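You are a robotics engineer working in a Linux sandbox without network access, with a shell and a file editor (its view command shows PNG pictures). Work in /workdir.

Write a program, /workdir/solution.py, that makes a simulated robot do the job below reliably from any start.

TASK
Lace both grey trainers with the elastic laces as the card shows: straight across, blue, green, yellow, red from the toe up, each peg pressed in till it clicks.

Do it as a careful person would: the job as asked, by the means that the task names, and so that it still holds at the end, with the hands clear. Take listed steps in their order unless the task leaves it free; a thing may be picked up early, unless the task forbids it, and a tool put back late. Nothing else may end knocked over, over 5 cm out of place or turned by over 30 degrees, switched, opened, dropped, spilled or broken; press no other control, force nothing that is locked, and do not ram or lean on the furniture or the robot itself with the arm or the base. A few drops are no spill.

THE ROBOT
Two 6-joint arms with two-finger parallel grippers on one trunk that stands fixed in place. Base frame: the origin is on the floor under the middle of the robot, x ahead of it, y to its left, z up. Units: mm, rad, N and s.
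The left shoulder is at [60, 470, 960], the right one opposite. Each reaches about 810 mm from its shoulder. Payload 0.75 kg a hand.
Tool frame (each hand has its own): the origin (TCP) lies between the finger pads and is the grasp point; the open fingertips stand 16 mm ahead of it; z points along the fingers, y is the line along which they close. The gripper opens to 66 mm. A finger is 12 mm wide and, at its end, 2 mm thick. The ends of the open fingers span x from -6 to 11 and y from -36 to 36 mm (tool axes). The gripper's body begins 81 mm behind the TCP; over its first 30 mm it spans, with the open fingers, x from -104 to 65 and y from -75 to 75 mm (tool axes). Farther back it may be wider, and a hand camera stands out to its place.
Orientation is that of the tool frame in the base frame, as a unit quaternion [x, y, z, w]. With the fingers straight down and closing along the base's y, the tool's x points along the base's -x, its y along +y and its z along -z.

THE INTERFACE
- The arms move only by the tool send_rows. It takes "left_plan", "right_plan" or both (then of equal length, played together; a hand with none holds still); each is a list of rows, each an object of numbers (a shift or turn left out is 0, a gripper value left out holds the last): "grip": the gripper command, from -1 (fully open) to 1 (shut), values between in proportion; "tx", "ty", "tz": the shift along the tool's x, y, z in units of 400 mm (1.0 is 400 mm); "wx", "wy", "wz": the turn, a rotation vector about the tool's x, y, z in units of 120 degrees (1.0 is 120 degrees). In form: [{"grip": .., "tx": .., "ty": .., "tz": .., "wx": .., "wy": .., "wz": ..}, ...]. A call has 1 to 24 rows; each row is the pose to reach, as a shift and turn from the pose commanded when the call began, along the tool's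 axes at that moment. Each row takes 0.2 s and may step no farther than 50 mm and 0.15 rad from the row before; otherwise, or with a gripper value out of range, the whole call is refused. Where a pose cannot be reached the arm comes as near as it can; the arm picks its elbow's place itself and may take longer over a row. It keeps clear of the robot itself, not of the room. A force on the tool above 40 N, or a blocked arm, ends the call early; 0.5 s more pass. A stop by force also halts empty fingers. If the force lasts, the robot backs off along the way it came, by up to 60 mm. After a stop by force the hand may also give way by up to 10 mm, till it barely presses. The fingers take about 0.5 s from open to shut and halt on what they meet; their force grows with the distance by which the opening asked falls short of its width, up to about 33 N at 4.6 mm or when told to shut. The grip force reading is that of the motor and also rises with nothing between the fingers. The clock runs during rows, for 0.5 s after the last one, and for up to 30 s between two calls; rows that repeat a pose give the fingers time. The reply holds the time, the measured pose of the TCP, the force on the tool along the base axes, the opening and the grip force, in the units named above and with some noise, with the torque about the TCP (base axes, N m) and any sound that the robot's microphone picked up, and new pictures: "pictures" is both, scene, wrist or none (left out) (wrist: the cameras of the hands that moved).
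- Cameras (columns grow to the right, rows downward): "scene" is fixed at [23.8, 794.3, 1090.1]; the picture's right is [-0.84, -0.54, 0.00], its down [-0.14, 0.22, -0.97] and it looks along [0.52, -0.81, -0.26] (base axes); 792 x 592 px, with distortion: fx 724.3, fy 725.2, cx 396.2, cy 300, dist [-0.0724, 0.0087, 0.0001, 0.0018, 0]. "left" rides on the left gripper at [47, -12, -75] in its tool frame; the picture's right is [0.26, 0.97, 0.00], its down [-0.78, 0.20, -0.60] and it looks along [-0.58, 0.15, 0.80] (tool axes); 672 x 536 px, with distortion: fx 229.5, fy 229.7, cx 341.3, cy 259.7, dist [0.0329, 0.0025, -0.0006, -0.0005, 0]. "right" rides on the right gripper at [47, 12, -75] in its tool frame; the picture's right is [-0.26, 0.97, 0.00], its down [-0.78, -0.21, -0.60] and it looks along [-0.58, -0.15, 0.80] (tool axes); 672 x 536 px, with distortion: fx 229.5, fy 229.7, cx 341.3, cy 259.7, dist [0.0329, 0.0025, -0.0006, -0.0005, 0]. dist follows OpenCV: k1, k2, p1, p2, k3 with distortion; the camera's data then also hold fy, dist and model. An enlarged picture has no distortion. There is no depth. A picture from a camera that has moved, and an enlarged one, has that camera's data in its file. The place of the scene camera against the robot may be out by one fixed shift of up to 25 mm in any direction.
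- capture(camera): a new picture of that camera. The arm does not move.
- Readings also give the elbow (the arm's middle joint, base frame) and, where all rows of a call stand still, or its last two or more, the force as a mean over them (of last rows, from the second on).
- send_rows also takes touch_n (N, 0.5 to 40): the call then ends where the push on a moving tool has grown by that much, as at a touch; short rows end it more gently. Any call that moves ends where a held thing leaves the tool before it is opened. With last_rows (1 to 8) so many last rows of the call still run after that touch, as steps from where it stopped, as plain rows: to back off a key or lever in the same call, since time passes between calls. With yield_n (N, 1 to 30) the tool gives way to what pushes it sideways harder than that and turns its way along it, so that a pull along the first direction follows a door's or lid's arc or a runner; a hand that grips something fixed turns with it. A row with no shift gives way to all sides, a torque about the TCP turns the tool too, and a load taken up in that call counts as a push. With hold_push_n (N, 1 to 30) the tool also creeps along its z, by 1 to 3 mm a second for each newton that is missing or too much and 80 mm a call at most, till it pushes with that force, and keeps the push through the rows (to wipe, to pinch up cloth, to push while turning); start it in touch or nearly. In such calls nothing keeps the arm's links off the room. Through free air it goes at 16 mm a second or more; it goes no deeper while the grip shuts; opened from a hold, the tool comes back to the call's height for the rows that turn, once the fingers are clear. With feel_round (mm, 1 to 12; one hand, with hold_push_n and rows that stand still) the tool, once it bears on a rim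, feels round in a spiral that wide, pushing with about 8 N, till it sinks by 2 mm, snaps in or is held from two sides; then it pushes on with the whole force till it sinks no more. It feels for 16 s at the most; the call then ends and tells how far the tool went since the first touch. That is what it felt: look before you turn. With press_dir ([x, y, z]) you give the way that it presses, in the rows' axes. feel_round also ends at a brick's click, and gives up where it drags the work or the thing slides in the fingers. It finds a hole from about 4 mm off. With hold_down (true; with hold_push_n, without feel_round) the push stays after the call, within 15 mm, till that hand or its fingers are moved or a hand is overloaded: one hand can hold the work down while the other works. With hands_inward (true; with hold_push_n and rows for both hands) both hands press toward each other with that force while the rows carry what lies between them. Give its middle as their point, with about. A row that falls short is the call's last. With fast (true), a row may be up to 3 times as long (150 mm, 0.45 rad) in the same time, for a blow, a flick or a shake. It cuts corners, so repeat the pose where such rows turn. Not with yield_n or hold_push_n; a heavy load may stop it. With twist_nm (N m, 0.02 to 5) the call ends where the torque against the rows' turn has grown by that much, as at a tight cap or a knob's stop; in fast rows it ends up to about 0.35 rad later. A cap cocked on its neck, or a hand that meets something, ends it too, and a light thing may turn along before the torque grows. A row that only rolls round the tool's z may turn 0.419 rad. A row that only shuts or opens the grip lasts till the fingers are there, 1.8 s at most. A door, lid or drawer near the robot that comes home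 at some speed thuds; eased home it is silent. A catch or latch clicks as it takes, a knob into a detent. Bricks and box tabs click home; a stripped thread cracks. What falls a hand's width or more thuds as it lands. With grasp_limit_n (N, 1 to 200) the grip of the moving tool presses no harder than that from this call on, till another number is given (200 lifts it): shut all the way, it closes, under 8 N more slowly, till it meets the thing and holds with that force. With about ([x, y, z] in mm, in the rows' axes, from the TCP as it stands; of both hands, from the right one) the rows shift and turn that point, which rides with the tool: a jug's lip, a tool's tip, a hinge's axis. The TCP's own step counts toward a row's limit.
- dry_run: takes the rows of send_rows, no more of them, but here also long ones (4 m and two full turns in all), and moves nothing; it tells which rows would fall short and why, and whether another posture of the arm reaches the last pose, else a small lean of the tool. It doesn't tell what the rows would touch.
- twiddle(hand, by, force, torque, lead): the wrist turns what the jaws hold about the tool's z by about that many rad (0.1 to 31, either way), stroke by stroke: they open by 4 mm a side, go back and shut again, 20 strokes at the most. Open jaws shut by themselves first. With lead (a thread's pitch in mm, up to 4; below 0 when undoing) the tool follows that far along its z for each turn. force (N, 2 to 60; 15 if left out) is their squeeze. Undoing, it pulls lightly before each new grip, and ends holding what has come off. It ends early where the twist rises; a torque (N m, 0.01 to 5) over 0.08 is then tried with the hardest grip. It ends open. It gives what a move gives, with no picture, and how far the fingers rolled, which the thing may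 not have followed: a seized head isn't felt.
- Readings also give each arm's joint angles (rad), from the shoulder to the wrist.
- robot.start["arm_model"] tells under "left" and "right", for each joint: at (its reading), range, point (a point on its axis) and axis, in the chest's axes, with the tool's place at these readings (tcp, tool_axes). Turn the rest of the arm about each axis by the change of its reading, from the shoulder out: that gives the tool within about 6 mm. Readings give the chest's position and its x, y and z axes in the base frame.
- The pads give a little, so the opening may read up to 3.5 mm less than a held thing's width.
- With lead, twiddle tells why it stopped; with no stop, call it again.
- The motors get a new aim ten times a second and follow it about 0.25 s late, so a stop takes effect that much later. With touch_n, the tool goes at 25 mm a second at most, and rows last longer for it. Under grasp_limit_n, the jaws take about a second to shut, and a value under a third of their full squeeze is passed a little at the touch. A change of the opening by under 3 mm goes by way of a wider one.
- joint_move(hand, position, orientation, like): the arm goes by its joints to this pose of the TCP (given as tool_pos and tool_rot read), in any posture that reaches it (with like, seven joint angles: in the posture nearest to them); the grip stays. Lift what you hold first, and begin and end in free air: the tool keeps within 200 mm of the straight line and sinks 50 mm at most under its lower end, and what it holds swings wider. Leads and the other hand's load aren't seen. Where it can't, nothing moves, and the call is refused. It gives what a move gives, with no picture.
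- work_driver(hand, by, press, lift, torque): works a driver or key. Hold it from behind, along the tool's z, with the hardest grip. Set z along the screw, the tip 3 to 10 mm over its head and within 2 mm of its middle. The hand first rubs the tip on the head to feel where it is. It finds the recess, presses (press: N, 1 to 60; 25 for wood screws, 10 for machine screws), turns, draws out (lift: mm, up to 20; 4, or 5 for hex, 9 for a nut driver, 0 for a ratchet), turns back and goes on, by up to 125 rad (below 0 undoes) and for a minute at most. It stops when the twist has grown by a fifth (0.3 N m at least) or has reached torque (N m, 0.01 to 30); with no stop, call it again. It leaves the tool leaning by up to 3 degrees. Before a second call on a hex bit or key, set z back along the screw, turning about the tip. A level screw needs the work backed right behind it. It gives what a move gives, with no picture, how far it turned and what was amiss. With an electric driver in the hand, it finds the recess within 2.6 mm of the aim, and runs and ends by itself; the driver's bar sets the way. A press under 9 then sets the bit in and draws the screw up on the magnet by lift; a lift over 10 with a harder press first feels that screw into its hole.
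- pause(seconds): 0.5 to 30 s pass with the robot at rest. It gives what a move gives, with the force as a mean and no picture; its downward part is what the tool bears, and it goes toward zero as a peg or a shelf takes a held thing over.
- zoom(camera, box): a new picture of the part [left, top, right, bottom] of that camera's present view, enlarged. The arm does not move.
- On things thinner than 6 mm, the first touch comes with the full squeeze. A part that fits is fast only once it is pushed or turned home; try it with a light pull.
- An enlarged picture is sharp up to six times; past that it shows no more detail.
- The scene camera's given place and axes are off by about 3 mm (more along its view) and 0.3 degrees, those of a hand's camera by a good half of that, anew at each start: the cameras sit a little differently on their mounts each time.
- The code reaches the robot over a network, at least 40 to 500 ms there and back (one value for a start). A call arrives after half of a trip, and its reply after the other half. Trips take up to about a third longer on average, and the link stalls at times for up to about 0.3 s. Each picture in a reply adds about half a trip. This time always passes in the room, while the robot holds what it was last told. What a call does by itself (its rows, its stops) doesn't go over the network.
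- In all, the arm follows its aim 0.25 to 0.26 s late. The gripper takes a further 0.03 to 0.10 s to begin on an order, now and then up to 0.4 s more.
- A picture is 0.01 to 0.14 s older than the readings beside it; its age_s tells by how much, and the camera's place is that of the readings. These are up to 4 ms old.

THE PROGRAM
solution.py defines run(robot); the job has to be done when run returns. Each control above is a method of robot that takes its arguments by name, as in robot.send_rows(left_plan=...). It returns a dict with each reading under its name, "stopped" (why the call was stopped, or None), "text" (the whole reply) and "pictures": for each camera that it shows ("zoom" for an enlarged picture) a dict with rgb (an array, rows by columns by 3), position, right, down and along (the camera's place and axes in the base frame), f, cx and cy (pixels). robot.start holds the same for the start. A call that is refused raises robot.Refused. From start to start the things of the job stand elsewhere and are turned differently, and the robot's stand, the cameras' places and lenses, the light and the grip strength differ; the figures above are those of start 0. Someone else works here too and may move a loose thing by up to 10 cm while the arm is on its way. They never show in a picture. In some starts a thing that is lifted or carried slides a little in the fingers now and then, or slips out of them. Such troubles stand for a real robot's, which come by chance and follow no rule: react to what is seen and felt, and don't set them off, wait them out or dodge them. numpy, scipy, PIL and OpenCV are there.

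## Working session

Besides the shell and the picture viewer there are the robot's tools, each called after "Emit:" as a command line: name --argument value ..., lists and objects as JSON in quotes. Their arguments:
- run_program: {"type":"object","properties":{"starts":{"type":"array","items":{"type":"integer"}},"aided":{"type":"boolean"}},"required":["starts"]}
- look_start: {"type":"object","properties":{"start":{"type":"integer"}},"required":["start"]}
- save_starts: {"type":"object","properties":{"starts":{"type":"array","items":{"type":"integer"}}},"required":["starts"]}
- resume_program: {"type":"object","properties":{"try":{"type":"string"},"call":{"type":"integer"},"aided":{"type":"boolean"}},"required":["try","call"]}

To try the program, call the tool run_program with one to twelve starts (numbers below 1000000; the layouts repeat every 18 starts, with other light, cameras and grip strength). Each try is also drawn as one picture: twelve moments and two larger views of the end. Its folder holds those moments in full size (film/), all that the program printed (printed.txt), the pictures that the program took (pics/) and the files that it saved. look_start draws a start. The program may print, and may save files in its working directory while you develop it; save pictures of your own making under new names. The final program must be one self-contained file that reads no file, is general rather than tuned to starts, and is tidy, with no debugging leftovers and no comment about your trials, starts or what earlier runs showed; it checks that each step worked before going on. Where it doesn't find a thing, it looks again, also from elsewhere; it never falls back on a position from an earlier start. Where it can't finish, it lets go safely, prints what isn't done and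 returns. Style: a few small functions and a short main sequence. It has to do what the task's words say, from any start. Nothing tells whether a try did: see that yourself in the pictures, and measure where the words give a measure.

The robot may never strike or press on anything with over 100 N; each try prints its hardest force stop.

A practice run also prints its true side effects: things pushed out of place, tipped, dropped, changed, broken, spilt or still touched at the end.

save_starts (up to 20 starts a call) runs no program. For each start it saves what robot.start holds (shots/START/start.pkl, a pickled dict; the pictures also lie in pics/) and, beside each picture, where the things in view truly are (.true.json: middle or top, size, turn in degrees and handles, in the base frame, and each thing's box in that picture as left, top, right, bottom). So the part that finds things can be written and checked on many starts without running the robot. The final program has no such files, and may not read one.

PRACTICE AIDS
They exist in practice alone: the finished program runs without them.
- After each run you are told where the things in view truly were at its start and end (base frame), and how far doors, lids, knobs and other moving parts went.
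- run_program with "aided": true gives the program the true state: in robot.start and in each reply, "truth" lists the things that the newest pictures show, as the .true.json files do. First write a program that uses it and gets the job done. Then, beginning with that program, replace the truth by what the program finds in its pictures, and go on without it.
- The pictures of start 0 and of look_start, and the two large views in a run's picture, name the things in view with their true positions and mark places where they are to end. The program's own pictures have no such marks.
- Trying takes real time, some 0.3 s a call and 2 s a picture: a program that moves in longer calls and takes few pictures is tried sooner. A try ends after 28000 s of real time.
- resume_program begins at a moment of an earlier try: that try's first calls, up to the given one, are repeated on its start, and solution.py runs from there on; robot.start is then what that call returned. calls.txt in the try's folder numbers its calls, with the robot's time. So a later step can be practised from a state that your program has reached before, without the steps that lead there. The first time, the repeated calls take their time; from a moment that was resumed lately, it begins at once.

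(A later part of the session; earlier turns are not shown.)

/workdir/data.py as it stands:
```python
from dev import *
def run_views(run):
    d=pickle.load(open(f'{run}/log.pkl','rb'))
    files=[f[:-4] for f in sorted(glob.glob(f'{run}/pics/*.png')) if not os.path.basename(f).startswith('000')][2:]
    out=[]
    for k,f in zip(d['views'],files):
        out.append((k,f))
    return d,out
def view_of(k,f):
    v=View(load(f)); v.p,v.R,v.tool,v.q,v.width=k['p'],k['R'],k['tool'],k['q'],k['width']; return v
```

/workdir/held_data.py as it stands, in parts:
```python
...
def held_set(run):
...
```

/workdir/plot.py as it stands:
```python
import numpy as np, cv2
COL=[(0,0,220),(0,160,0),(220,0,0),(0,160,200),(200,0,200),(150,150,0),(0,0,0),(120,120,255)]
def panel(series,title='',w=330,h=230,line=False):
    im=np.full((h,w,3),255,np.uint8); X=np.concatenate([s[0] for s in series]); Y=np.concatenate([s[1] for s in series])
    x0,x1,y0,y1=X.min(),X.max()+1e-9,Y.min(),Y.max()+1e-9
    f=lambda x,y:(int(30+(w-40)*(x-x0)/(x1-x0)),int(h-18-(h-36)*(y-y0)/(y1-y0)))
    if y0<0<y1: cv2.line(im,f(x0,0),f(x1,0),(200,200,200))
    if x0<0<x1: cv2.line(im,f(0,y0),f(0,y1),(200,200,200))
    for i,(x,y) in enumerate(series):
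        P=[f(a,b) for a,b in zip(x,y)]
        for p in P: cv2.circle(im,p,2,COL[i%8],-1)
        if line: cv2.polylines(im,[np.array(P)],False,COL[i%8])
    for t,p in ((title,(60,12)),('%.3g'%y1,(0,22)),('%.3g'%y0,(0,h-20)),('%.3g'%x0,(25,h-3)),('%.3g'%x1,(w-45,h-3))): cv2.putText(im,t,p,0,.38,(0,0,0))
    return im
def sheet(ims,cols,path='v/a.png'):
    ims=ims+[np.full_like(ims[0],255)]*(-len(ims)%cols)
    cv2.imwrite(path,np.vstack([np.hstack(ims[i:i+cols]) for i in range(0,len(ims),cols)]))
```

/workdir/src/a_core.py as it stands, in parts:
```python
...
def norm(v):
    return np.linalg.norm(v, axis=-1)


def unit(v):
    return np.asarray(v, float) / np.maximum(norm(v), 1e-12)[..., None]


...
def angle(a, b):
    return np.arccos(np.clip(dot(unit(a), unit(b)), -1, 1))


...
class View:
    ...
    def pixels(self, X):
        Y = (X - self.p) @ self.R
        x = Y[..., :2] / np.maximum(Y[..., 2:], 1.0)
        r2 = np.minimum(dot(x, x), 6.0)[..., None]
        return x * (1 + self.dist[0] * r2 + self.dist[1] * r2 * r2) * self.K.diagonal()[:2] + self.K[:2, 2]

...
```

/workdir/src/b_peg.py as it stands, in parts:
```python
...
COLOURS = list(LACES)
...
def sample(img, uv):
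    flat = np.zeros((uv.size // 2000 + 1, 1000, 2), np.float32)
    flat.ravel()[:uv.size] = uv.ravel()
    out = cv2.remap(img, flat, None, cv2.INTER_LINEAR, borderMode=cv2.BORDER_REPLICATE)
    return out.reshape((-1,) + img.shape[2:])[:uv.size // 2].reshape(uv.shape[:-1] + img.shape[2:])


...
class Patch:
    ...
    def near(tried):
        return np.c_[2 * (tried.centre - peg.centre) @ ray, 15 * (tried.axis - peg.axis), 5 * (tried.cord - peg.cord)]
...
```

View /workdir/v/a.png

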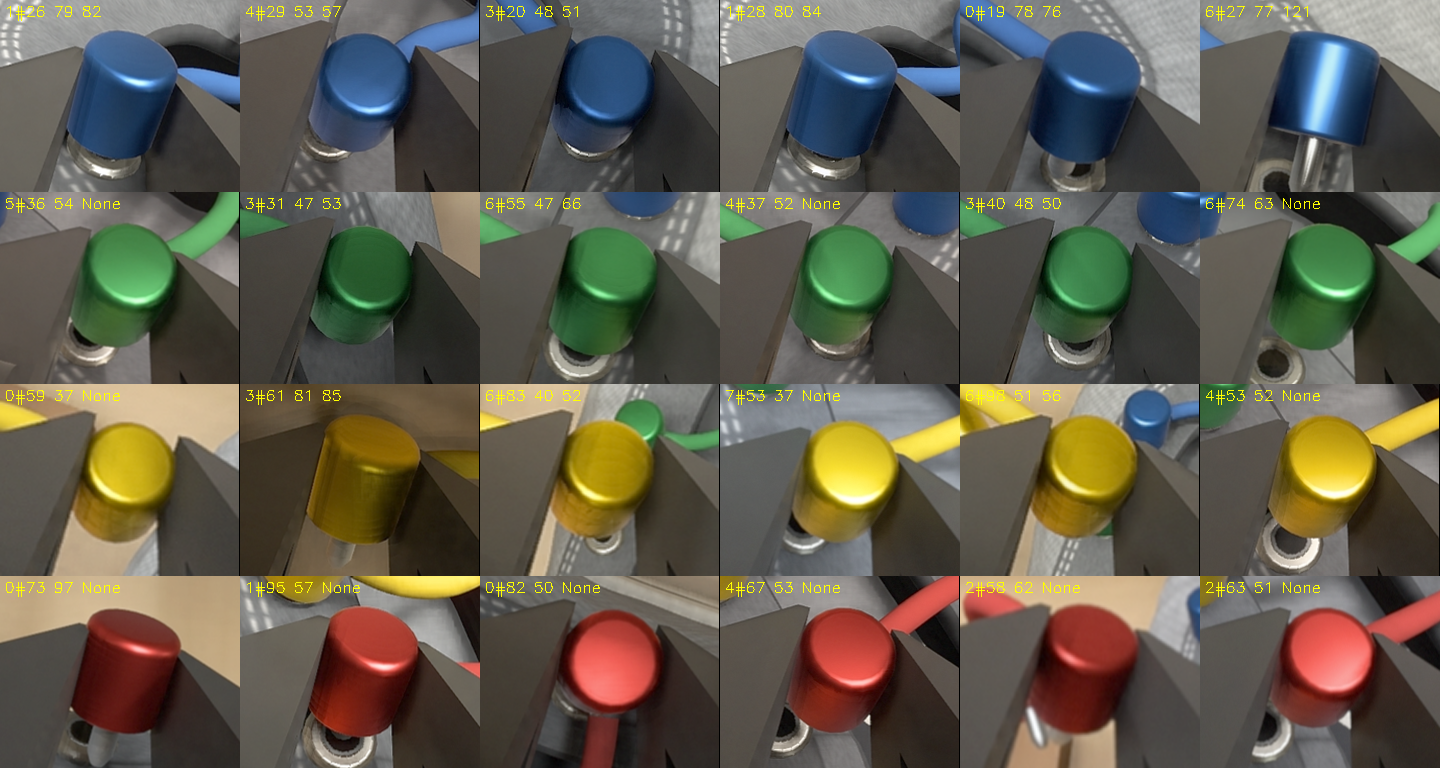

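```bash
cd /workdir && cat > t29.py <<'E'
from held_data import *
from plot import *
S=[s for s in held_set('022') if s['true'] is not None and 35<s['true']<95]
ims=[]; P={c:[] for c in COLOURS[:3]}; rows=[]; out=[]
for s in S:
    v=view_of(s['k'],s['f']); h=s['h']; a=np.radians(s['true']); ax=np.array([-np.sin(a),0,np.cos(a)])
    lab=np.log(cv2.GaussianBlur(v.rgb.astype(np.float32),(0,0),.7)+20)
    eye=(v.p-v.tool[0])@v.tool[1]; ray=unit(h.centre-eye); side=unit(np.cross(ax,ray)); near=np.cross(ax,side); down=np.cross(ray,side)
    if near@ray>0: near=-near
    if down@ax<0: down=-down
    W=lambda X:v.pixels(v.tool[0]+X@v.tool[1].T)
    def ring(c,r,z,phi): return c+z*ax+r*(np.cos(phi)[:,None]*near+np.sin(phi)[:,None]*side)
    phi=np.linspace(-.7,.7,15); off=np.arange(-3,3.01,.1)
    def prof(X,sgn=1):
        c=sample(lab,W(X[:,None]+off[:,None]*down)); return norm(np.gradient(c,axis=1).mean(0))*10, np.gradient(c.mean(2),axis=1).mean(0)*10
    th=angle(ax,ray)
    top=ring(h.centre,4.9,-4.9,phi+np.pi); top=top-1.1*down
    g,_=prof(top); k=np.argmax(g*(np.abs(off)<1.3)); c=h.centre+off[k]*down
    g1,d1=prof(ring(c,4.9,-6,phi)); g2,_=prof(ring(c,4.9,4.9,phi)+1.1*down)
    P[s['colour']].append((g1,d1,g2,s['true'])); out.append((off[k],off[np.argmax(g2*(np.abs(off)<1.5))],np.degrees(th)))
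for c in P:
    for j,t in enumerate(('rim |g|','rim signed','bottom |g|')):
        ims.append(panel([(off,p[j]/np.abs(p[j]).max()) for p in P[c][::3]],c+' '+t,440,230,line=True))
sheet(ims,3); out=np.array(out); print('top shift',out[:,0].mean(),out[:,0].std(),'bottom',np.median(out[:,1]),out[:,1].std()); print(out[np.argsort(out[:,2])][::3,1:].T.round(1))
E
python t29.py
```

```text
top shift 0.16075949367088888 0.21430944238043875 bottom -0.2999999999999976 0.4638234473957847
[[-0.6 -0.4 -0.6 -0.4 -0.8 -0.4 -0.7 -0.5 -0.4 -0.4 -0.4 -0.2 -0.4 -0.7 -0.2  0.7 -0.3 -0.2 -0.2 -0.4 -0.1 -0.6 -0.2  1.2  1.2 -0.1 -0.2]
 [20.6 23.  23.7 24.4 26.4 26.7 27.3 28.1 29.2 29.9 30.4 31.1 32.  35.6 36.1 37.6 41.3 44.  44.7 49.  51.5 53.7 55.6 56.5 58.5 59.1 62.1]]
```

View /workdir/v/a.png

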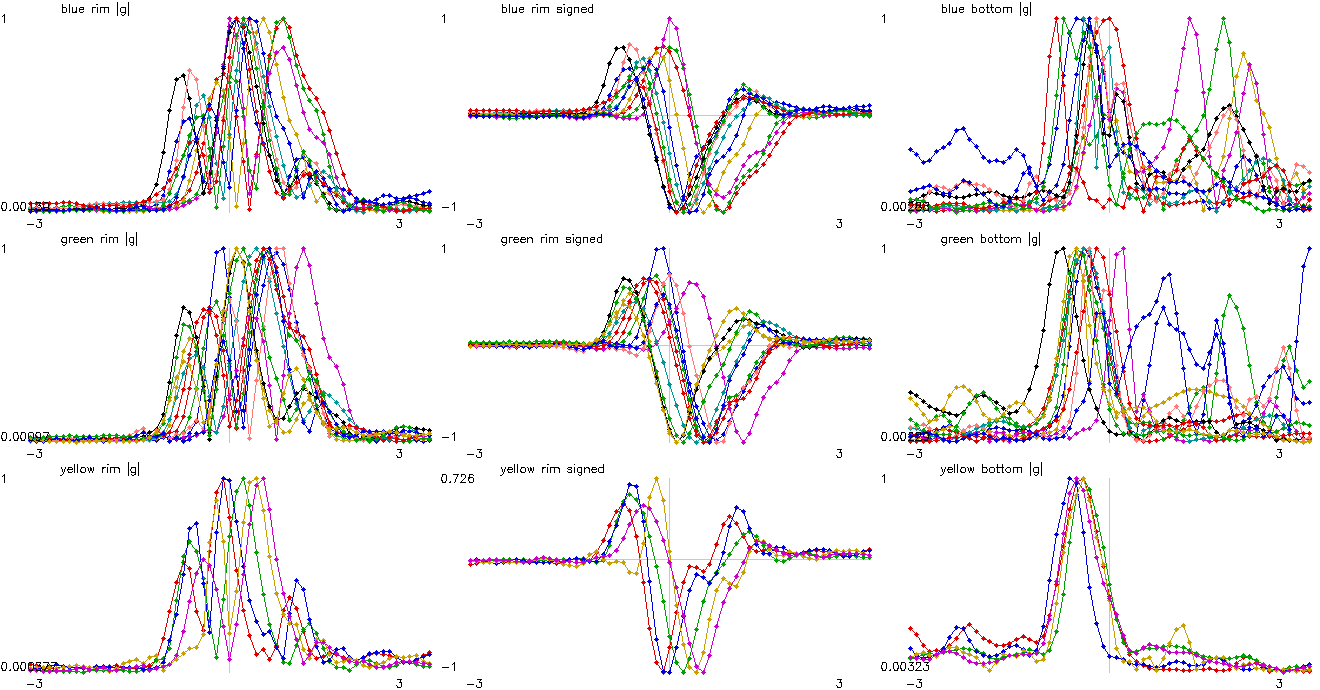

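```bash
cd /workdir && wc -l src/*.py exp*.py && cat src/a_core.py
```

```text
  280 src/a_core.py
  211 src/b_peg.py
  233 src/c_shoe.py
  193 src/d_bench.py
  121 src/e_plan.py
  173 src/f_act.py
   18 exp.py
   50 exp_common.py
 1279 total
from contextlib import suppress

import cv2
import numpy as np
from scipy.optimize import least_squares
from scipy.spatial import cKDTree
from scipy.spatial.transform import Rotation

X_AXIS, Y_AXIS, UP = np.eye(3)
TABLE = 740.0
TIP = np.array([3.6, 0.0, 16.0])


class Failed(Exception):
    """A step did not work out."""


def norm(v):
    return np.linalg.norm(v, axis=-1)


def unit(v):
    return np.asarray(v, float) / np.maximum(norm(v), 1e-12)[..., None]


def dot(a, b):
    return (a * b).sum(-1)


def angle(a, b):
    return np.arccos(np.clip(dot(unit(a), unit(b)), -1, 1))


def across(v, axis):
    return unit(v - axis * dot(v, axis)[..., None])


def turn(v):
    v = np.asarray(v, float)
    return Rotation.from_rotvec(v.reshape(-1, 3)).as_matrix().reshape(v.shape + (3,))


def about(axis, by):
    return turn(np.asarray(by)[..., None] * axis)


def turn_of(R):
    return Rotation.from_matrix(R).as_rotvec()


def apply(R, v):
    return (R @ np.asarray(v, float)[..., None])[..., 0]


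def inverse(R):
    return np.swapaxes(R, -1, -2)


def frame(z, x):
    """Axes with this z, and with x as near as can be to this x."""
    z, x = np.broadcast_arrays(unit(z), x)
    x = across(x, z)
    return np.stack([x, np.cross(z, x), z], -1)


def leaning(lean, bearing):
    return np.stack(np.broadcast_arrays(np.sin(lean) * np.cos(bearing), np.sin(lean) * np.sin(bearing), np.cos(lean)), -1)


def grid(*values):
    return [v.ravel() for v in np.meshgrid(*values, indexing='ij')]


class View:
    """A picture with its camera's place."""

    def __init__(self, picture):
        self.rgb, self.f = picture['rgb'], picture['f']
        self.p = np.array(picture['position'], float)
        self.R = Rotation.from_matrix(np.array([picture[k] for k in ('right', 'down', 'along')]).T).as_matrix()
        self.K = np.array([[self.f, 0, picture['cx']], [0, picture.get('fy', self.f), picture['cy']], [0, 0, 1.0]])
        self.dist = np.array(picture.get('dist', np.zeros(5)), float)
        self.size = np.array(self.rgb.shape[1::-1])
        self.maps = {}

    def pixels(self, X):
        Y = (X - self.p) @ self.R
        x = Y[..., :2] / np.maximum(Y[..., 2:], 1.0)
        r2 = np.minimum(dot(x, x), 6.0)[..., None]
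        return x * (1 + self.dist[0] * r2 + self.dist[1] * r2 * r2) * self.K.diagonal()[:2] + self.K[:2, 2]

    def shows(self, X, margin=2):
        uv = self.pixels(X)
        return ((uv > margin) & (uv < self.size - margin)).all(-1)

    def scale(self, X):
        """Pixels to the millimetre at a point."""
        return self.f / np.maximum((X - self.p) @ self.R[:, 2], 1.0)

    def rays(self, uv):
        """The rays of pixels in an enlarged picture."""
        x = (np.reshape(uv, (-1, 2)) - self.K[:2, 2]) / self.K.diagonal()[:2]
        return unit(np.c_[x, np.ones(len(x))] @ self.R.T)

    def at_height(self, uv, z):
        d = self.rays(uv)
        return self.p + d * ((z - self.p[2]) / np.minimum(d[:, 2], -0.01))[:, None]


class Arm:
    """One arm: its kinematics, their calibration, its moves and its camera."""
    JOINTS = [0, 1, 3, 4, 5, 6]
    TOOL = frame(X_AXIS, -UP)

    def __init__(self, robot, side):
        self.robot, self.side, self.sign = robot, side, 1 if side == 'left' else -1
        model = robot.start['arm_model'][side]
        points, at = np.array(model['point']), model['at']
        self.limits = np.array(model['range'])[self.JOINTS]
        self.shoulder = points[1] + np.round(robot.start['chest position'], -1)
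        self.upper, self.fore, self.hand = norm(np.diff([points[1], points[3], points[5], model['tcp']], axis=0))
        self.bend = angle(points[3] - points[1], UP) - at[1]
        self.offsets, self.mount, self.bias = np.zeros((3, 6))
        self.grip, self.aim, self.synced, self.clicks = -1.0, None, False, 0
        self.lens = View(self.note(robot.send_rows(**{side + '_plan': [{'tz': 0.0}] * 2}, pictures='wrist'))['pictures'][side])
        self.eye = (self.lens.p - self.p) @ self.R, self.R.T @ self.lens.R

    def forward(self, q):
        q = np.moveaxis(q, -1, 0)
        waist = about(UP, -self.sign * q[0])
        fore = waist @ about(Y_AXIS, q[1] + q[2] - np.pi / 2)
        R = fore @ about(X_AXIS, -self.sign * q[3]) @ about(Y_AXIS, q[4]) @ about(X_AXIS, -self.sign * q[5]) @ self.TOOL
        elbow = self.shoulder + self.upper * leaning(q[1] + self.bend, -self.sign * q[0])
        return elbow + self.fore * fore[..., 0] + self.hand * R[..., 2], R

    def backward(self, p, R):
        w = p - self.hand * R[..., 2] - self.shoulder
        bearing, d = np.arctan2(w[..., 1], w[..., 0]), norm(w)
        flex = np.arccos(np.clip((d * d - self.upper ** 2 - self.fore ** 2) / (2 * self.upper * self.fore), -1, 1))
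        lean = angle(w, UP) - np.arctan2(self.fore * np.sin(flex), self.upper + self.fore * np.cos(flex))
        W = inverse(about(UP, bearing) @ about(Y_AXIS, lean + flex - np.pi / 2)) @ R @ self.TOOL.T
        rolls = np.arctan2(W[..., 1, 0], -W[..., 2, 0]), np.arctan2(W[..., 0, 1], W[..., 0, 2])
        return np.stack([-self.sign * bearing, lean - self.bend, flex + self.bend, -self.sign * rolls[0],
                         np.arccos(np.clip(W[..., 0, 0], -1, 1)), -self.sign * rolls[1]], -1)

    def pose(self, q):
        return self.forward(q + self.offsets)

    def joints(self, p, R):
        return self.backward(p, R) - self.offsets

    def room(self, q):
        """How far these joint angles are from a limit, a stretched elbow or a straight wrist (rad)."""
        low, high = np.maximum(self.limits[:, 0], [-9, -9, 0.5, -9, 0.2, -9]), np.minimum(self.limits[:, 1] - 0.04, [9, 9, 2.55, 9, 9, 9])
        return np.minimum(q - low, high - q).min(-1)

    def raised(self, q, height):
        """The posture with the fingertips at least this high, and as much nearer or farther as the reach asks for."""
        p, R = self.pose(q)
        if p[2] >= height:
            return q
        p[2] = height
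        w = p - self.hand * R[:, 2] - self.shoulder
        span = np.sqrt(np.maximum(np.array([300, 592]) ** 2 - w[2] ** 2, 150 ** 2))
        p[:2] += unit(w[:2]) * (np.clip(norm(w[:2]), *span) - norm(w[:2]))
        return np.clip(np.unwrap([q, self.joints(p, R)], axis=0)[1], self.limits[:, 0] + 0.04, self.limits[:, 1] - 0.04)

    def note(self, reply):
        self.reply, self.width = reply, reply[self.side + '_grip_width']
        self.clicks += 'snap' in str(reply.get('heard'))
        q = np.array(reply[self.side + '_joint angles'])[self.JOINTS]
        p = self.forward(q + np.vstack([np.zeros(6), 1e-4 * np.eye(6)]))[0]
        J = (p[1:] - p[0]) / 1e-4
        self.q = q + np.linalg.solve(J @ J.T + np.eye(6) * 330 ** 2, J @ (reply[self.side + '_tool_pos'] - p[0]))
        self.p, self.R = self.pose(self.q)
        return reply

    def lag(self, q, way):
        """How far the joints stay from their command, by their weight and friction; way is 1 rising, -1 falling."""
        p, R = self.forward(q)
        reach = norm((p - 110 * R[:, 2] - self.shoulder)[:2])
        rising = np.array([-2.5, 0.01 * reach, 0, -2, -3, -2]) / 1000
        falling = np.array([2.7, 3.5 + 0.061 * reach, 14, 5, 4, 2]) / 1000
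        return (rising + falling) / 2 + way * (rising - falling) / 2

    def sync(self):
        """Set the commanded pose anew; only in free air."""
        q = self.q - self.lag(self.q, 0)
        p, R = self.forward(q)
        try:
            self.note(self.robot.joint_move(hand=self.side, position=list(p), orientation=list(Rotation.from_matrix(R).as_quat()), like=list(np.insert(q, 2, 0))))
            self.aim, self.synced = (p, R), True
        except self.robot.Refused:
            say('SYNC REFUSED', self.q)  #dbg
            self.aim = self.aim or (p, R)

    def send(self, rows, **options):
        """Send rows; gives whether they ran to their end."""
        rows = [dict(zip(('grip', 'tx', 'ty', 'tz', 'wx', 'wy', 'wz'), map(float, [self.grip, *row]))) for row in rows]
        try:
            reply = self.note(self.robot.send_rows(**{self.side + '_plan': rows}, **options))
            if not (reply['stopped'] or 'measured one' in reply['text'] or 'out of reach' in reply['text']):
                return True
            say('STOP', stop_text(reply), self.q)  #dbg
        except self.robot.Refused as refusal:
            say('REFUSED', refusal)  #dbg
            self.note(self.robot.pause(seconds=0.5))
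        self.aim, self.synced = self.forward(self.q), False
        return False

    def follow(self, path, **options):
        """Pass through these joint angles, aiming off by the joints' lag."""
        aims, way = [], np.zeros(6)
        for before, q in zip([self.q, *path], path):
            way = np.clip(way + (q - before) / 0.001, -1, 1)
            aims.append(q - self.lag(q, way) - self.bias)
        for first in range(0, len(aims), 24):
            (p0, R0), (p, R) = self.aim, self.forward(np.array(aims[first:first + 24]))
            self.aim = p[-1], R[-1]
            if not self.send(np.c_[(p - p0) @ R0 / 400, turn_of(R0.T @ R) / np.radians(120)], **options):
                raise Failed('the arm was stopped')

    def line(self, start, goal, step):
        """The joint angles along a straight move of the fingertips."""
        (p0, R0), (p, R) = start, goal
        w, shift = turn_of(R @ R0.T), p + R @ TIP - p0 - R0 @ TIP
        n = int(max(norm(shift) / step, norm(w) / 0.07)) + 1
        s = np.arange(n + 1)[:, None] / n
        axes = turn(s * w) @ R0
        return self.joints(p0 + R0 @ TIP + s * shift - axes @ TIP, axes)

    def smooth(self, path):
        return self.room(path[1:]).min() > -0.08 and np.abs(np.diff(path, axis=0)).max() < 0.45

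    def miss(self, p, R):
        return self.p + self.R @ TIP - p - R @ TIP

    def go(self, p, R, step=25, within=np.inf, loose=np.zeros(3)):
        """Move straight to a pose, and home in till the fingertips are within so much of it, or thrice that along the loose way."""
        path = self.line((self.p, self.R), (p, R), step)
        if not self.smooth(path):
            raise Failed('a pose is out of reach')
        self.follow(path[1:])
        for count in range(6):
            miss = self.miss(p, R)
            if norm(miss - 2 / 3 * loose * (miss @ loose)) < within * (1 + 0.1 * count):
                break
            self.bias = np.clip(self.bias + 0.6 * (self.q - path[-1]), -0.006, 0.006)
            self.follow(path[-1:])
        self.count = count  #dbg

    def swing(self, q, fast=True):
        """Go by the joints."""
        self.bias = np.zeros(6)
        if not self.synced:
            self.sync()
        p, R = self.pose(np.linspace(self.q, q, 41))
        pace = max(norm(np.diff(p, axis=0)).max() / 30, norm(turn_of(inverse(R[1:]) @ R[:-1])).max() / 0.11, np.abs(q - self.q).max() / 40 / 0.15)
        self.follow([*np.linspace(self.q, q, int(40 * pace / (2.2 if fast else 1)) + 2)[1:], q, q], fast=fast)

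    def open_to(self, width, **options):
        self.grip = np.clip(1 - width / 33.0, -1, 1)
        self.send(np.zeros((2, 6)), **options)

    def place(self, view):
        """Move a hand picture's camera from where it is read to where it truly is."""
        if not hasattr(view, 'q'):
            R = view.R @ self.eye[1].T
            view.q, view.width = self.backward(view.p - R @ self.eye[0], R), self.width
        view.tool = p, R = self.pose(view.q)
        view.p, view.R = p + R @ (self.eye[0] + self.mount[:3]), R @ turn(self.mount[3:]) @ self.eye[1]
        return view

    def zoom(self, X, radius):
        """An enlarged picture that reaches so far round a point."""
        lens = self.lens
        lens.p, lens.R = self.p + self.R @ self.eye[0], self.R @ self.eye[1]
        half = np.clip(lens.scale(X) * radius, 45, 260) * np.array([1.25, 1])
        uv = np.clip(lens.pixels(X), half, lens.size - half)
        return self.place(View(self.robot.zoom(camera=self.side, box=[int(v) for v in np.r_[uv - half, uv + half]])['pictures']['zoom']))
```

```bash
cd /workdir && cat src/b_peg.py
```

```text
# A lace's length between the middles of its pegs' heads; the tints at which its colour begins and is certain.
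LACES = {'blue': (55.5, 0.1, 0.4), 'green': (60.5, 0.15, 0.45), 'yellow': (64.5, 0.58, 0.78), 'red': (69.0, 0.56, 0.74)}
COLOURS = list(LACES)
HEAD, PIN_TIP = 6.0, 14.0
CIRCLE = leaning(np.pi / 2, np.arange(48) * np.pi / 24)[:, :2]
SPHERE = leaning(np.arccos(np.linspace(-1, 1, 400)), np.arange(400) * 2.39996)


def sample(img, uv):
    flat = np.zeros((uv.size // 2000 + 1, 1000, 2), np.float32)
    flat.ravel()[:uv.size] = uv.ravel()
    out = cv2.remap(img, flat, None, cv2.INTER_LINEAR, borderMode=cv2.BORDER_REPLICATE)
    return out.reshape((-1,) + img.shape[2:])[:uv.size // 2].reshape(uv.shape[:-1] + img.shape[2:])


def tint(view, colour):
    """For each pixel, 1 where it has a lace's colour and 0 where it hasn't."""
    if colour not in view.maps:
        r, g, b = cv2.split(cv2.GaussianBlur(view.rgb.astype(np.float32), (0, 0), 0.6))
        if colour == 'blue':
            main, rest, full = b, np.maximum(r, 0.8 * g), 0.6
        elif colour == 'green':
            main, rest, full = g, np.maximum(r, b), 0.5
        elif colour == 'yellow':
            main, rest, full = g, b + 2 * np.maximum(g - r, 0) + np.maximum(r - 1.8 * g, 0), 0.88
        else:
            main, rest, full = r, np.maximum(g, b), 0.8
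        low, high = LACES[colour][1:]
        view.maps[colour] = np.clip(((main - rest) / (main + 6) / full - low) / (high - low), 0, 1)
    return view.maps[colour]


def disc(radius):
    return cv2.getStructuringElement(cv2.MORPH_ELLIPSE, (int(2 * radius) | 1,) * 2)


def solid(view, colour, scale):
    """A colour's map with the highlights on the pegs filled in."""
    return cv2.morphologyEx(tint(view, colour), cv2.MORPH_CLOSE, np.ones((int(3.5 * scale) | 1,) * 2))


def cords(view, colour, scale):
    """Where a picture shows a colour too thin to be a peg's head."""
    coloured = solid(view, colour, 0.6 * scale)
    return cv2.dilate(1.0 * (coloured - cv2.dilate(cv2.morphologyEx(coloured, cv2.MORPH_OPEN, disc(2.8 * scale)), disc(0.7 * scale)) > 0.5), disc(1.3 * scale))


def behind_fingers(view, X):
    """Which points the fingers hide from the hand's camera."""
    p, R = view.tool
    eye, X = (view.p - p) @ R, (X - p) @ R
    share = (np.array([16.5, 13, 9, 4, -3, -12, -25, -40]) - eye[2]) / (X[..., 2:] - eye[2])
    x, y, z = (eye[k] + share * (X[..., k, None] - eye[k]) for k in range(3))
    back = TIP[2] + 0.5 - z
    return ((share < 1) & (np.abs(x - TIP[0]) < 5.5 + 0.36 * back) & (np.abs(y) > view.width / 2 - 0.3)).any(-1)


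class Peg:
    """The middle of a peg's head, its axis toward the pin, and the way in which the cord leaves it."""

    def __init__(self, centre, axis, cord):
        self.centre, self.axis, self.cord = centre, axis, cord

    def moved(self, p, R):
        return Peg(p + apply(R, self.centre), apply(R, self.axis), apply(R, self.cord))

    def seen_from(self, p, R):
        return self.moved(-apply(inverse(R), p), inverse(R))

    def __getitem__(self, i):
        return Peg(self.centre[i], self.axis[i], self.cord[i])

    def axes(self):
        return frame(self.axis, self.cord)

    def nudged(self, x):
        R = turn(x[..., 3:])
        return Peg(self.centre + x[..., :3], apply(R, self.axis), apply(R, self.cord))


class Patch:
    """The part of a picture round a peg, as a bundle of rays; it tells how well a pose of the peg fits it."""

    def __init__(self, view, colour, X, step, corded=True):
        u, w = grid(*[np.arange(-13, 13.1, step)] * 2)
        points = X + np.c_[u, w][np.hypot(u, w) < 13] @ frame(X - view.p, view.R[:, 0]).T[:2]
        uv, blur = view.pixels(points), 0.35 * step * view.scale(X)
        use = view.shows(points) & ~behind_fingers(view, points) & (sample(view.rgb, uv)[:, :2].min(1) < 235)
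        if not corded:
            use &= sample(cords(view, colour, view.scale(X)), uv) < 0.5
        self.view, self.step, self.corded, self.rays = view, step, corded, unit(points[use] - view.p)
        seen = sample(cv2.GaussianBlur(tint(view, colour), (0, 0), blur), uv[use])
        ground = np.percentile(np.r_[seen[seen < 0.6], 0], 65)
        self.seen = np.maximum(seen - ground, 0) / (1 - ground)

    def beside(self, centre, axis):
        """Where a line passes each ray: the distances along and across it, and the cosine and sine between them."""
        e = centre - self.view.p
        depth, cos = e @ self.rays.T, axis @ self.rays.T
        sin = np.sqrt(np.maximum(1 - cos * cos, 1e-6))
        u = (dot(e, axis)[..., None] - depth * cos) / sin
        return u, np.sqrt(np.maximum(dot(e, e)[..., None] - depth * depth - u * u, 0)), cos, sin

    def soft(self, outside):
        return np.clip(0.5 - outside / (1.2 * self.step), 0, 1)

    def rod(self, centre, axis, start, end):
        u, w, _, sin = self.beside(centre, axis)
        return self.soft(np.hypot(w, np.clip(0, u + start * sin, u + end * sin)) - 1.75)

    def head(self, centre, axis):
        u, w, cos, sin = self.beside(centre, axis)
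        u, core = np.abs(u) - (HEAD - 1.1) * sin, HEAD - 1.1
        outside = np.max([u * np.cos(t) + w * np.sin(t) - core * np.hypot(cos * np.cos(t), np.sin(t))
                          for t in (0, .1, .25, .45, .7, 1.0, 1.3, np.pi / 2)], axis=0)
        return self.soft(outside - 1.1) * (1 - self.rod(centre, axis, 7.0, 12.5) * (cos < 0))

    def misses(self, peg):
        return np.maximum(self.head(peg.centre, peg.axis), self.corded * self.rod(peg.centre, peg.cord, 6, 14)) - self.seen

    def pin_shows(self, centre, axis):
        """Above 0 where the picture has a pin's two edges along this axis, below 0 where it should have them but hasn't."""
        view, along = self.view, np.arange(7.5, 12.1, 0.75)
        side = unit(np.cross(axis, centre - view.p))
        middle = centre + along[:, None] * axis[:, None]
        colours = np.log(sample(view.rgb, view.pixels(middle[:, :, None] + np.arange(-3.3, 3.4, 0.3)[:, None] * side[:, None, None])) + 15.0)
        steps = colours[:, :, 3:] - colours[:, :, :-3]
        ray = unit(centre - view.p)
        cos = (axis @ ray)[:, None]
        shows = ((cos < 0) | (along * np.sqrt(1 - cos * cos) > HEAD * (np.sqrt(1 - cos * cos) + cos) + 0.5)) & view.shows(middle) & ~behind_fingers(view, middle)
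        edges = norm((steps * shows[..., None, None]).sum(1)) / np.maximum(shows.sum(1), 1)[:, None]
        return (np.minimum(np.minimum(edges[:, 2:7].max(1), edges[:, -7:-2].max(1)), 0.5) - 0.2) * shows.mean(1)


def refine(patches, peg, prior=None):
    """Bring a pose to its best fit; gives it with the area that still differs (square millimetres a picture)."""
    steps = np.vstack([np.zeros(6), np.diag([0.1] * 3 + [0.02] * 3)])
    for _ in range(12):
        tried = peg.nudged(steps)
        misses = np.hstack([patch.misses(tried) * patch.step for patch in patches])
        area = np.abs(misses[0]).sum() * patches[0].step / len(patches)
        if prior:
            misses = np.hstack([misses, prior(tried)])
        J = misses[1:] - misses[0]
        peg = peg.nudged(-np.linalg.solve(J @ J.T + 0.01 * np.eye(6), J @ misses[0]) @ steps[1:])
    return peg, area


def fit_peg(views, colour, centre):
    """The pose of the peg whose head is near a point, and the area that doesn't fit."""
    patches = [Patch(view, colour, centre, 1.0) for view in views]
    cost = sum(((patch.head(centre, SPHERE) - patch.seen) ** 2).sum(1) - 25 * patch.pin_shows(centre, SPHERE) for patch in patches)
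    stubs = sum((patch.rod(centre, SPHERE, 6, 14) * (1 - 2 * patch.seen) * (norm(np.cross(patch.rays, centre - patch.view.p)) > 8)).sum(1) for patch in patches)
    square = np.where(np.abs(SPHERE @ SPHERE.T) < 0.15, stubs, np.inf)
    cost, fits = cost + square.min(1), []
    for _ in range(3):
        i = cost.argmin()
        cost[SPHERE @ SPHERE[i] > 0.8] = np.inf
        for axis in (SPHERE[i], -SPHERE[i]):
            peg, area = refine(patches, Peg(centre, axis, across(SPHERE[square[i].argmin()], axis)))
            near = unit(peg.axis + 0.06 * np.vstack([np.zeros(3), np.eye(3), -np.eye(3)]))
            fits.append((area - 25 * np.mean([patch.pin_shows(peg.centre, near) for patch in patches], axis=0).max(), peg))
    peg = min(fits, key=lambda fit: fit[0])[1]
    return refine([Patch(view, colour, peg.centre, 0.5) for view in views], peg)


def find_pegs(views, colour, X, reach, heights):
    """The pegs of a colour that these pictures show within reach of a point, the best fits first."""
    x, y, z = grid(np.arange(-reach, reach, 2.0), np.arange(-reach, reach, 2.0), np.arange(*heights, 2.0))
    points, fill = np.c_[X[0] + x, X[1] + y, z], []
    for view in views:
        k = view.scale(X)
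        fill.append(sample(cv2.GaussianBlur(solid(view, colour, k), (0, 0), 3.5 * k), view.pixels(points)) * view.shows(points, 4 * k))
        points, fill = points[fill[-1] > 0.52], [f[fill[-1] > 0.52] for f in fill]
    score, fits = np.mean(fill, axis=0), []
    while score.any() and len(fits) < 3:
        centre = points[score.argmax()]
        fits.append(fit_peg(views, colour, centre))
        score = score * np.all([norm(np.cross(points - centre, unit(centre - view.p))) > 9 for view in views], axis=0)
    return [peg for peg, area in sorted(fits, key=lambda fit: fit[1]) if area < 45]


def track_peg(view, colour, peg):
    """A peg's pose in a single new picture, and the area that doesn't fit. Its depth is taken as known."""
    ray = unit(peg.centre - view.p)

    def near(tried):
        return np.c_[2 * (tried.centre - peg.centre) @ ray, 15 * (tried.axis - peg.axis), 5 * (tried.cord - peg.cord)]
    rough = refine([Patch(view, colour, peg.centre, 1.2)], peg, near)[0]
    return refine([Patch(view, colour, rough.centre, 0.5)], rough, near)


def held_peg(view, colour, guess):
    """The pose of a gripped peg in the tool's axes, and the area that doesn't fit."""
    ray = unit(guess.centre - (view.p - view.tool[0]) @ view.tool[1])

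    def gripped(tried):
        held = tried.seen_from(*view.tool)
        shift = held.centre - guess.centre
        return np.c_[3 * held.centre[:, 1], 40 * held.axis[:, 1], 0.3 * shift, 0.5 * shift @ ray, 2 * (held.axis - guess.axis), 3 * (held.cord - guess.cord)]
    patch = Patch(view, colour, guess.moved(*view.tool).centre, 0.8, corded=False)
    fits = [refine([patch], guess.nudged(np.array([shift, 0, 0, 0, pitch, 0])).moved(*view.tool), gripped) for shift in (-3, 0, 3) for pitch in (-0.35, 0, 0.35)]
    peg = min(fits, key=lambda fit: fit[1] + norm(gripped(fit[0][None]))[0] ** 2)[0]
    peg, area = refine([Patch(view, colour, peg.centre, 0.35, corded=False)], peg, gripped)
    patch, spins = Patch(view, colour, peg.centre, 0.6), np.linspace(-0.8, 0.8, 17)
    ways = about(peg.axis, spins) @ peg.cord
    stubs = patch.rod(peg.centre, ways, 6, 14) * (1 - patch.head(peg.centre, peg.axis)) @ (2 * patch.seen - 1)
    peg.cord = ways[np.argmax(stubs - 30 * spins ** 2)]
    return peg.seen_from(*view.tool), area
```

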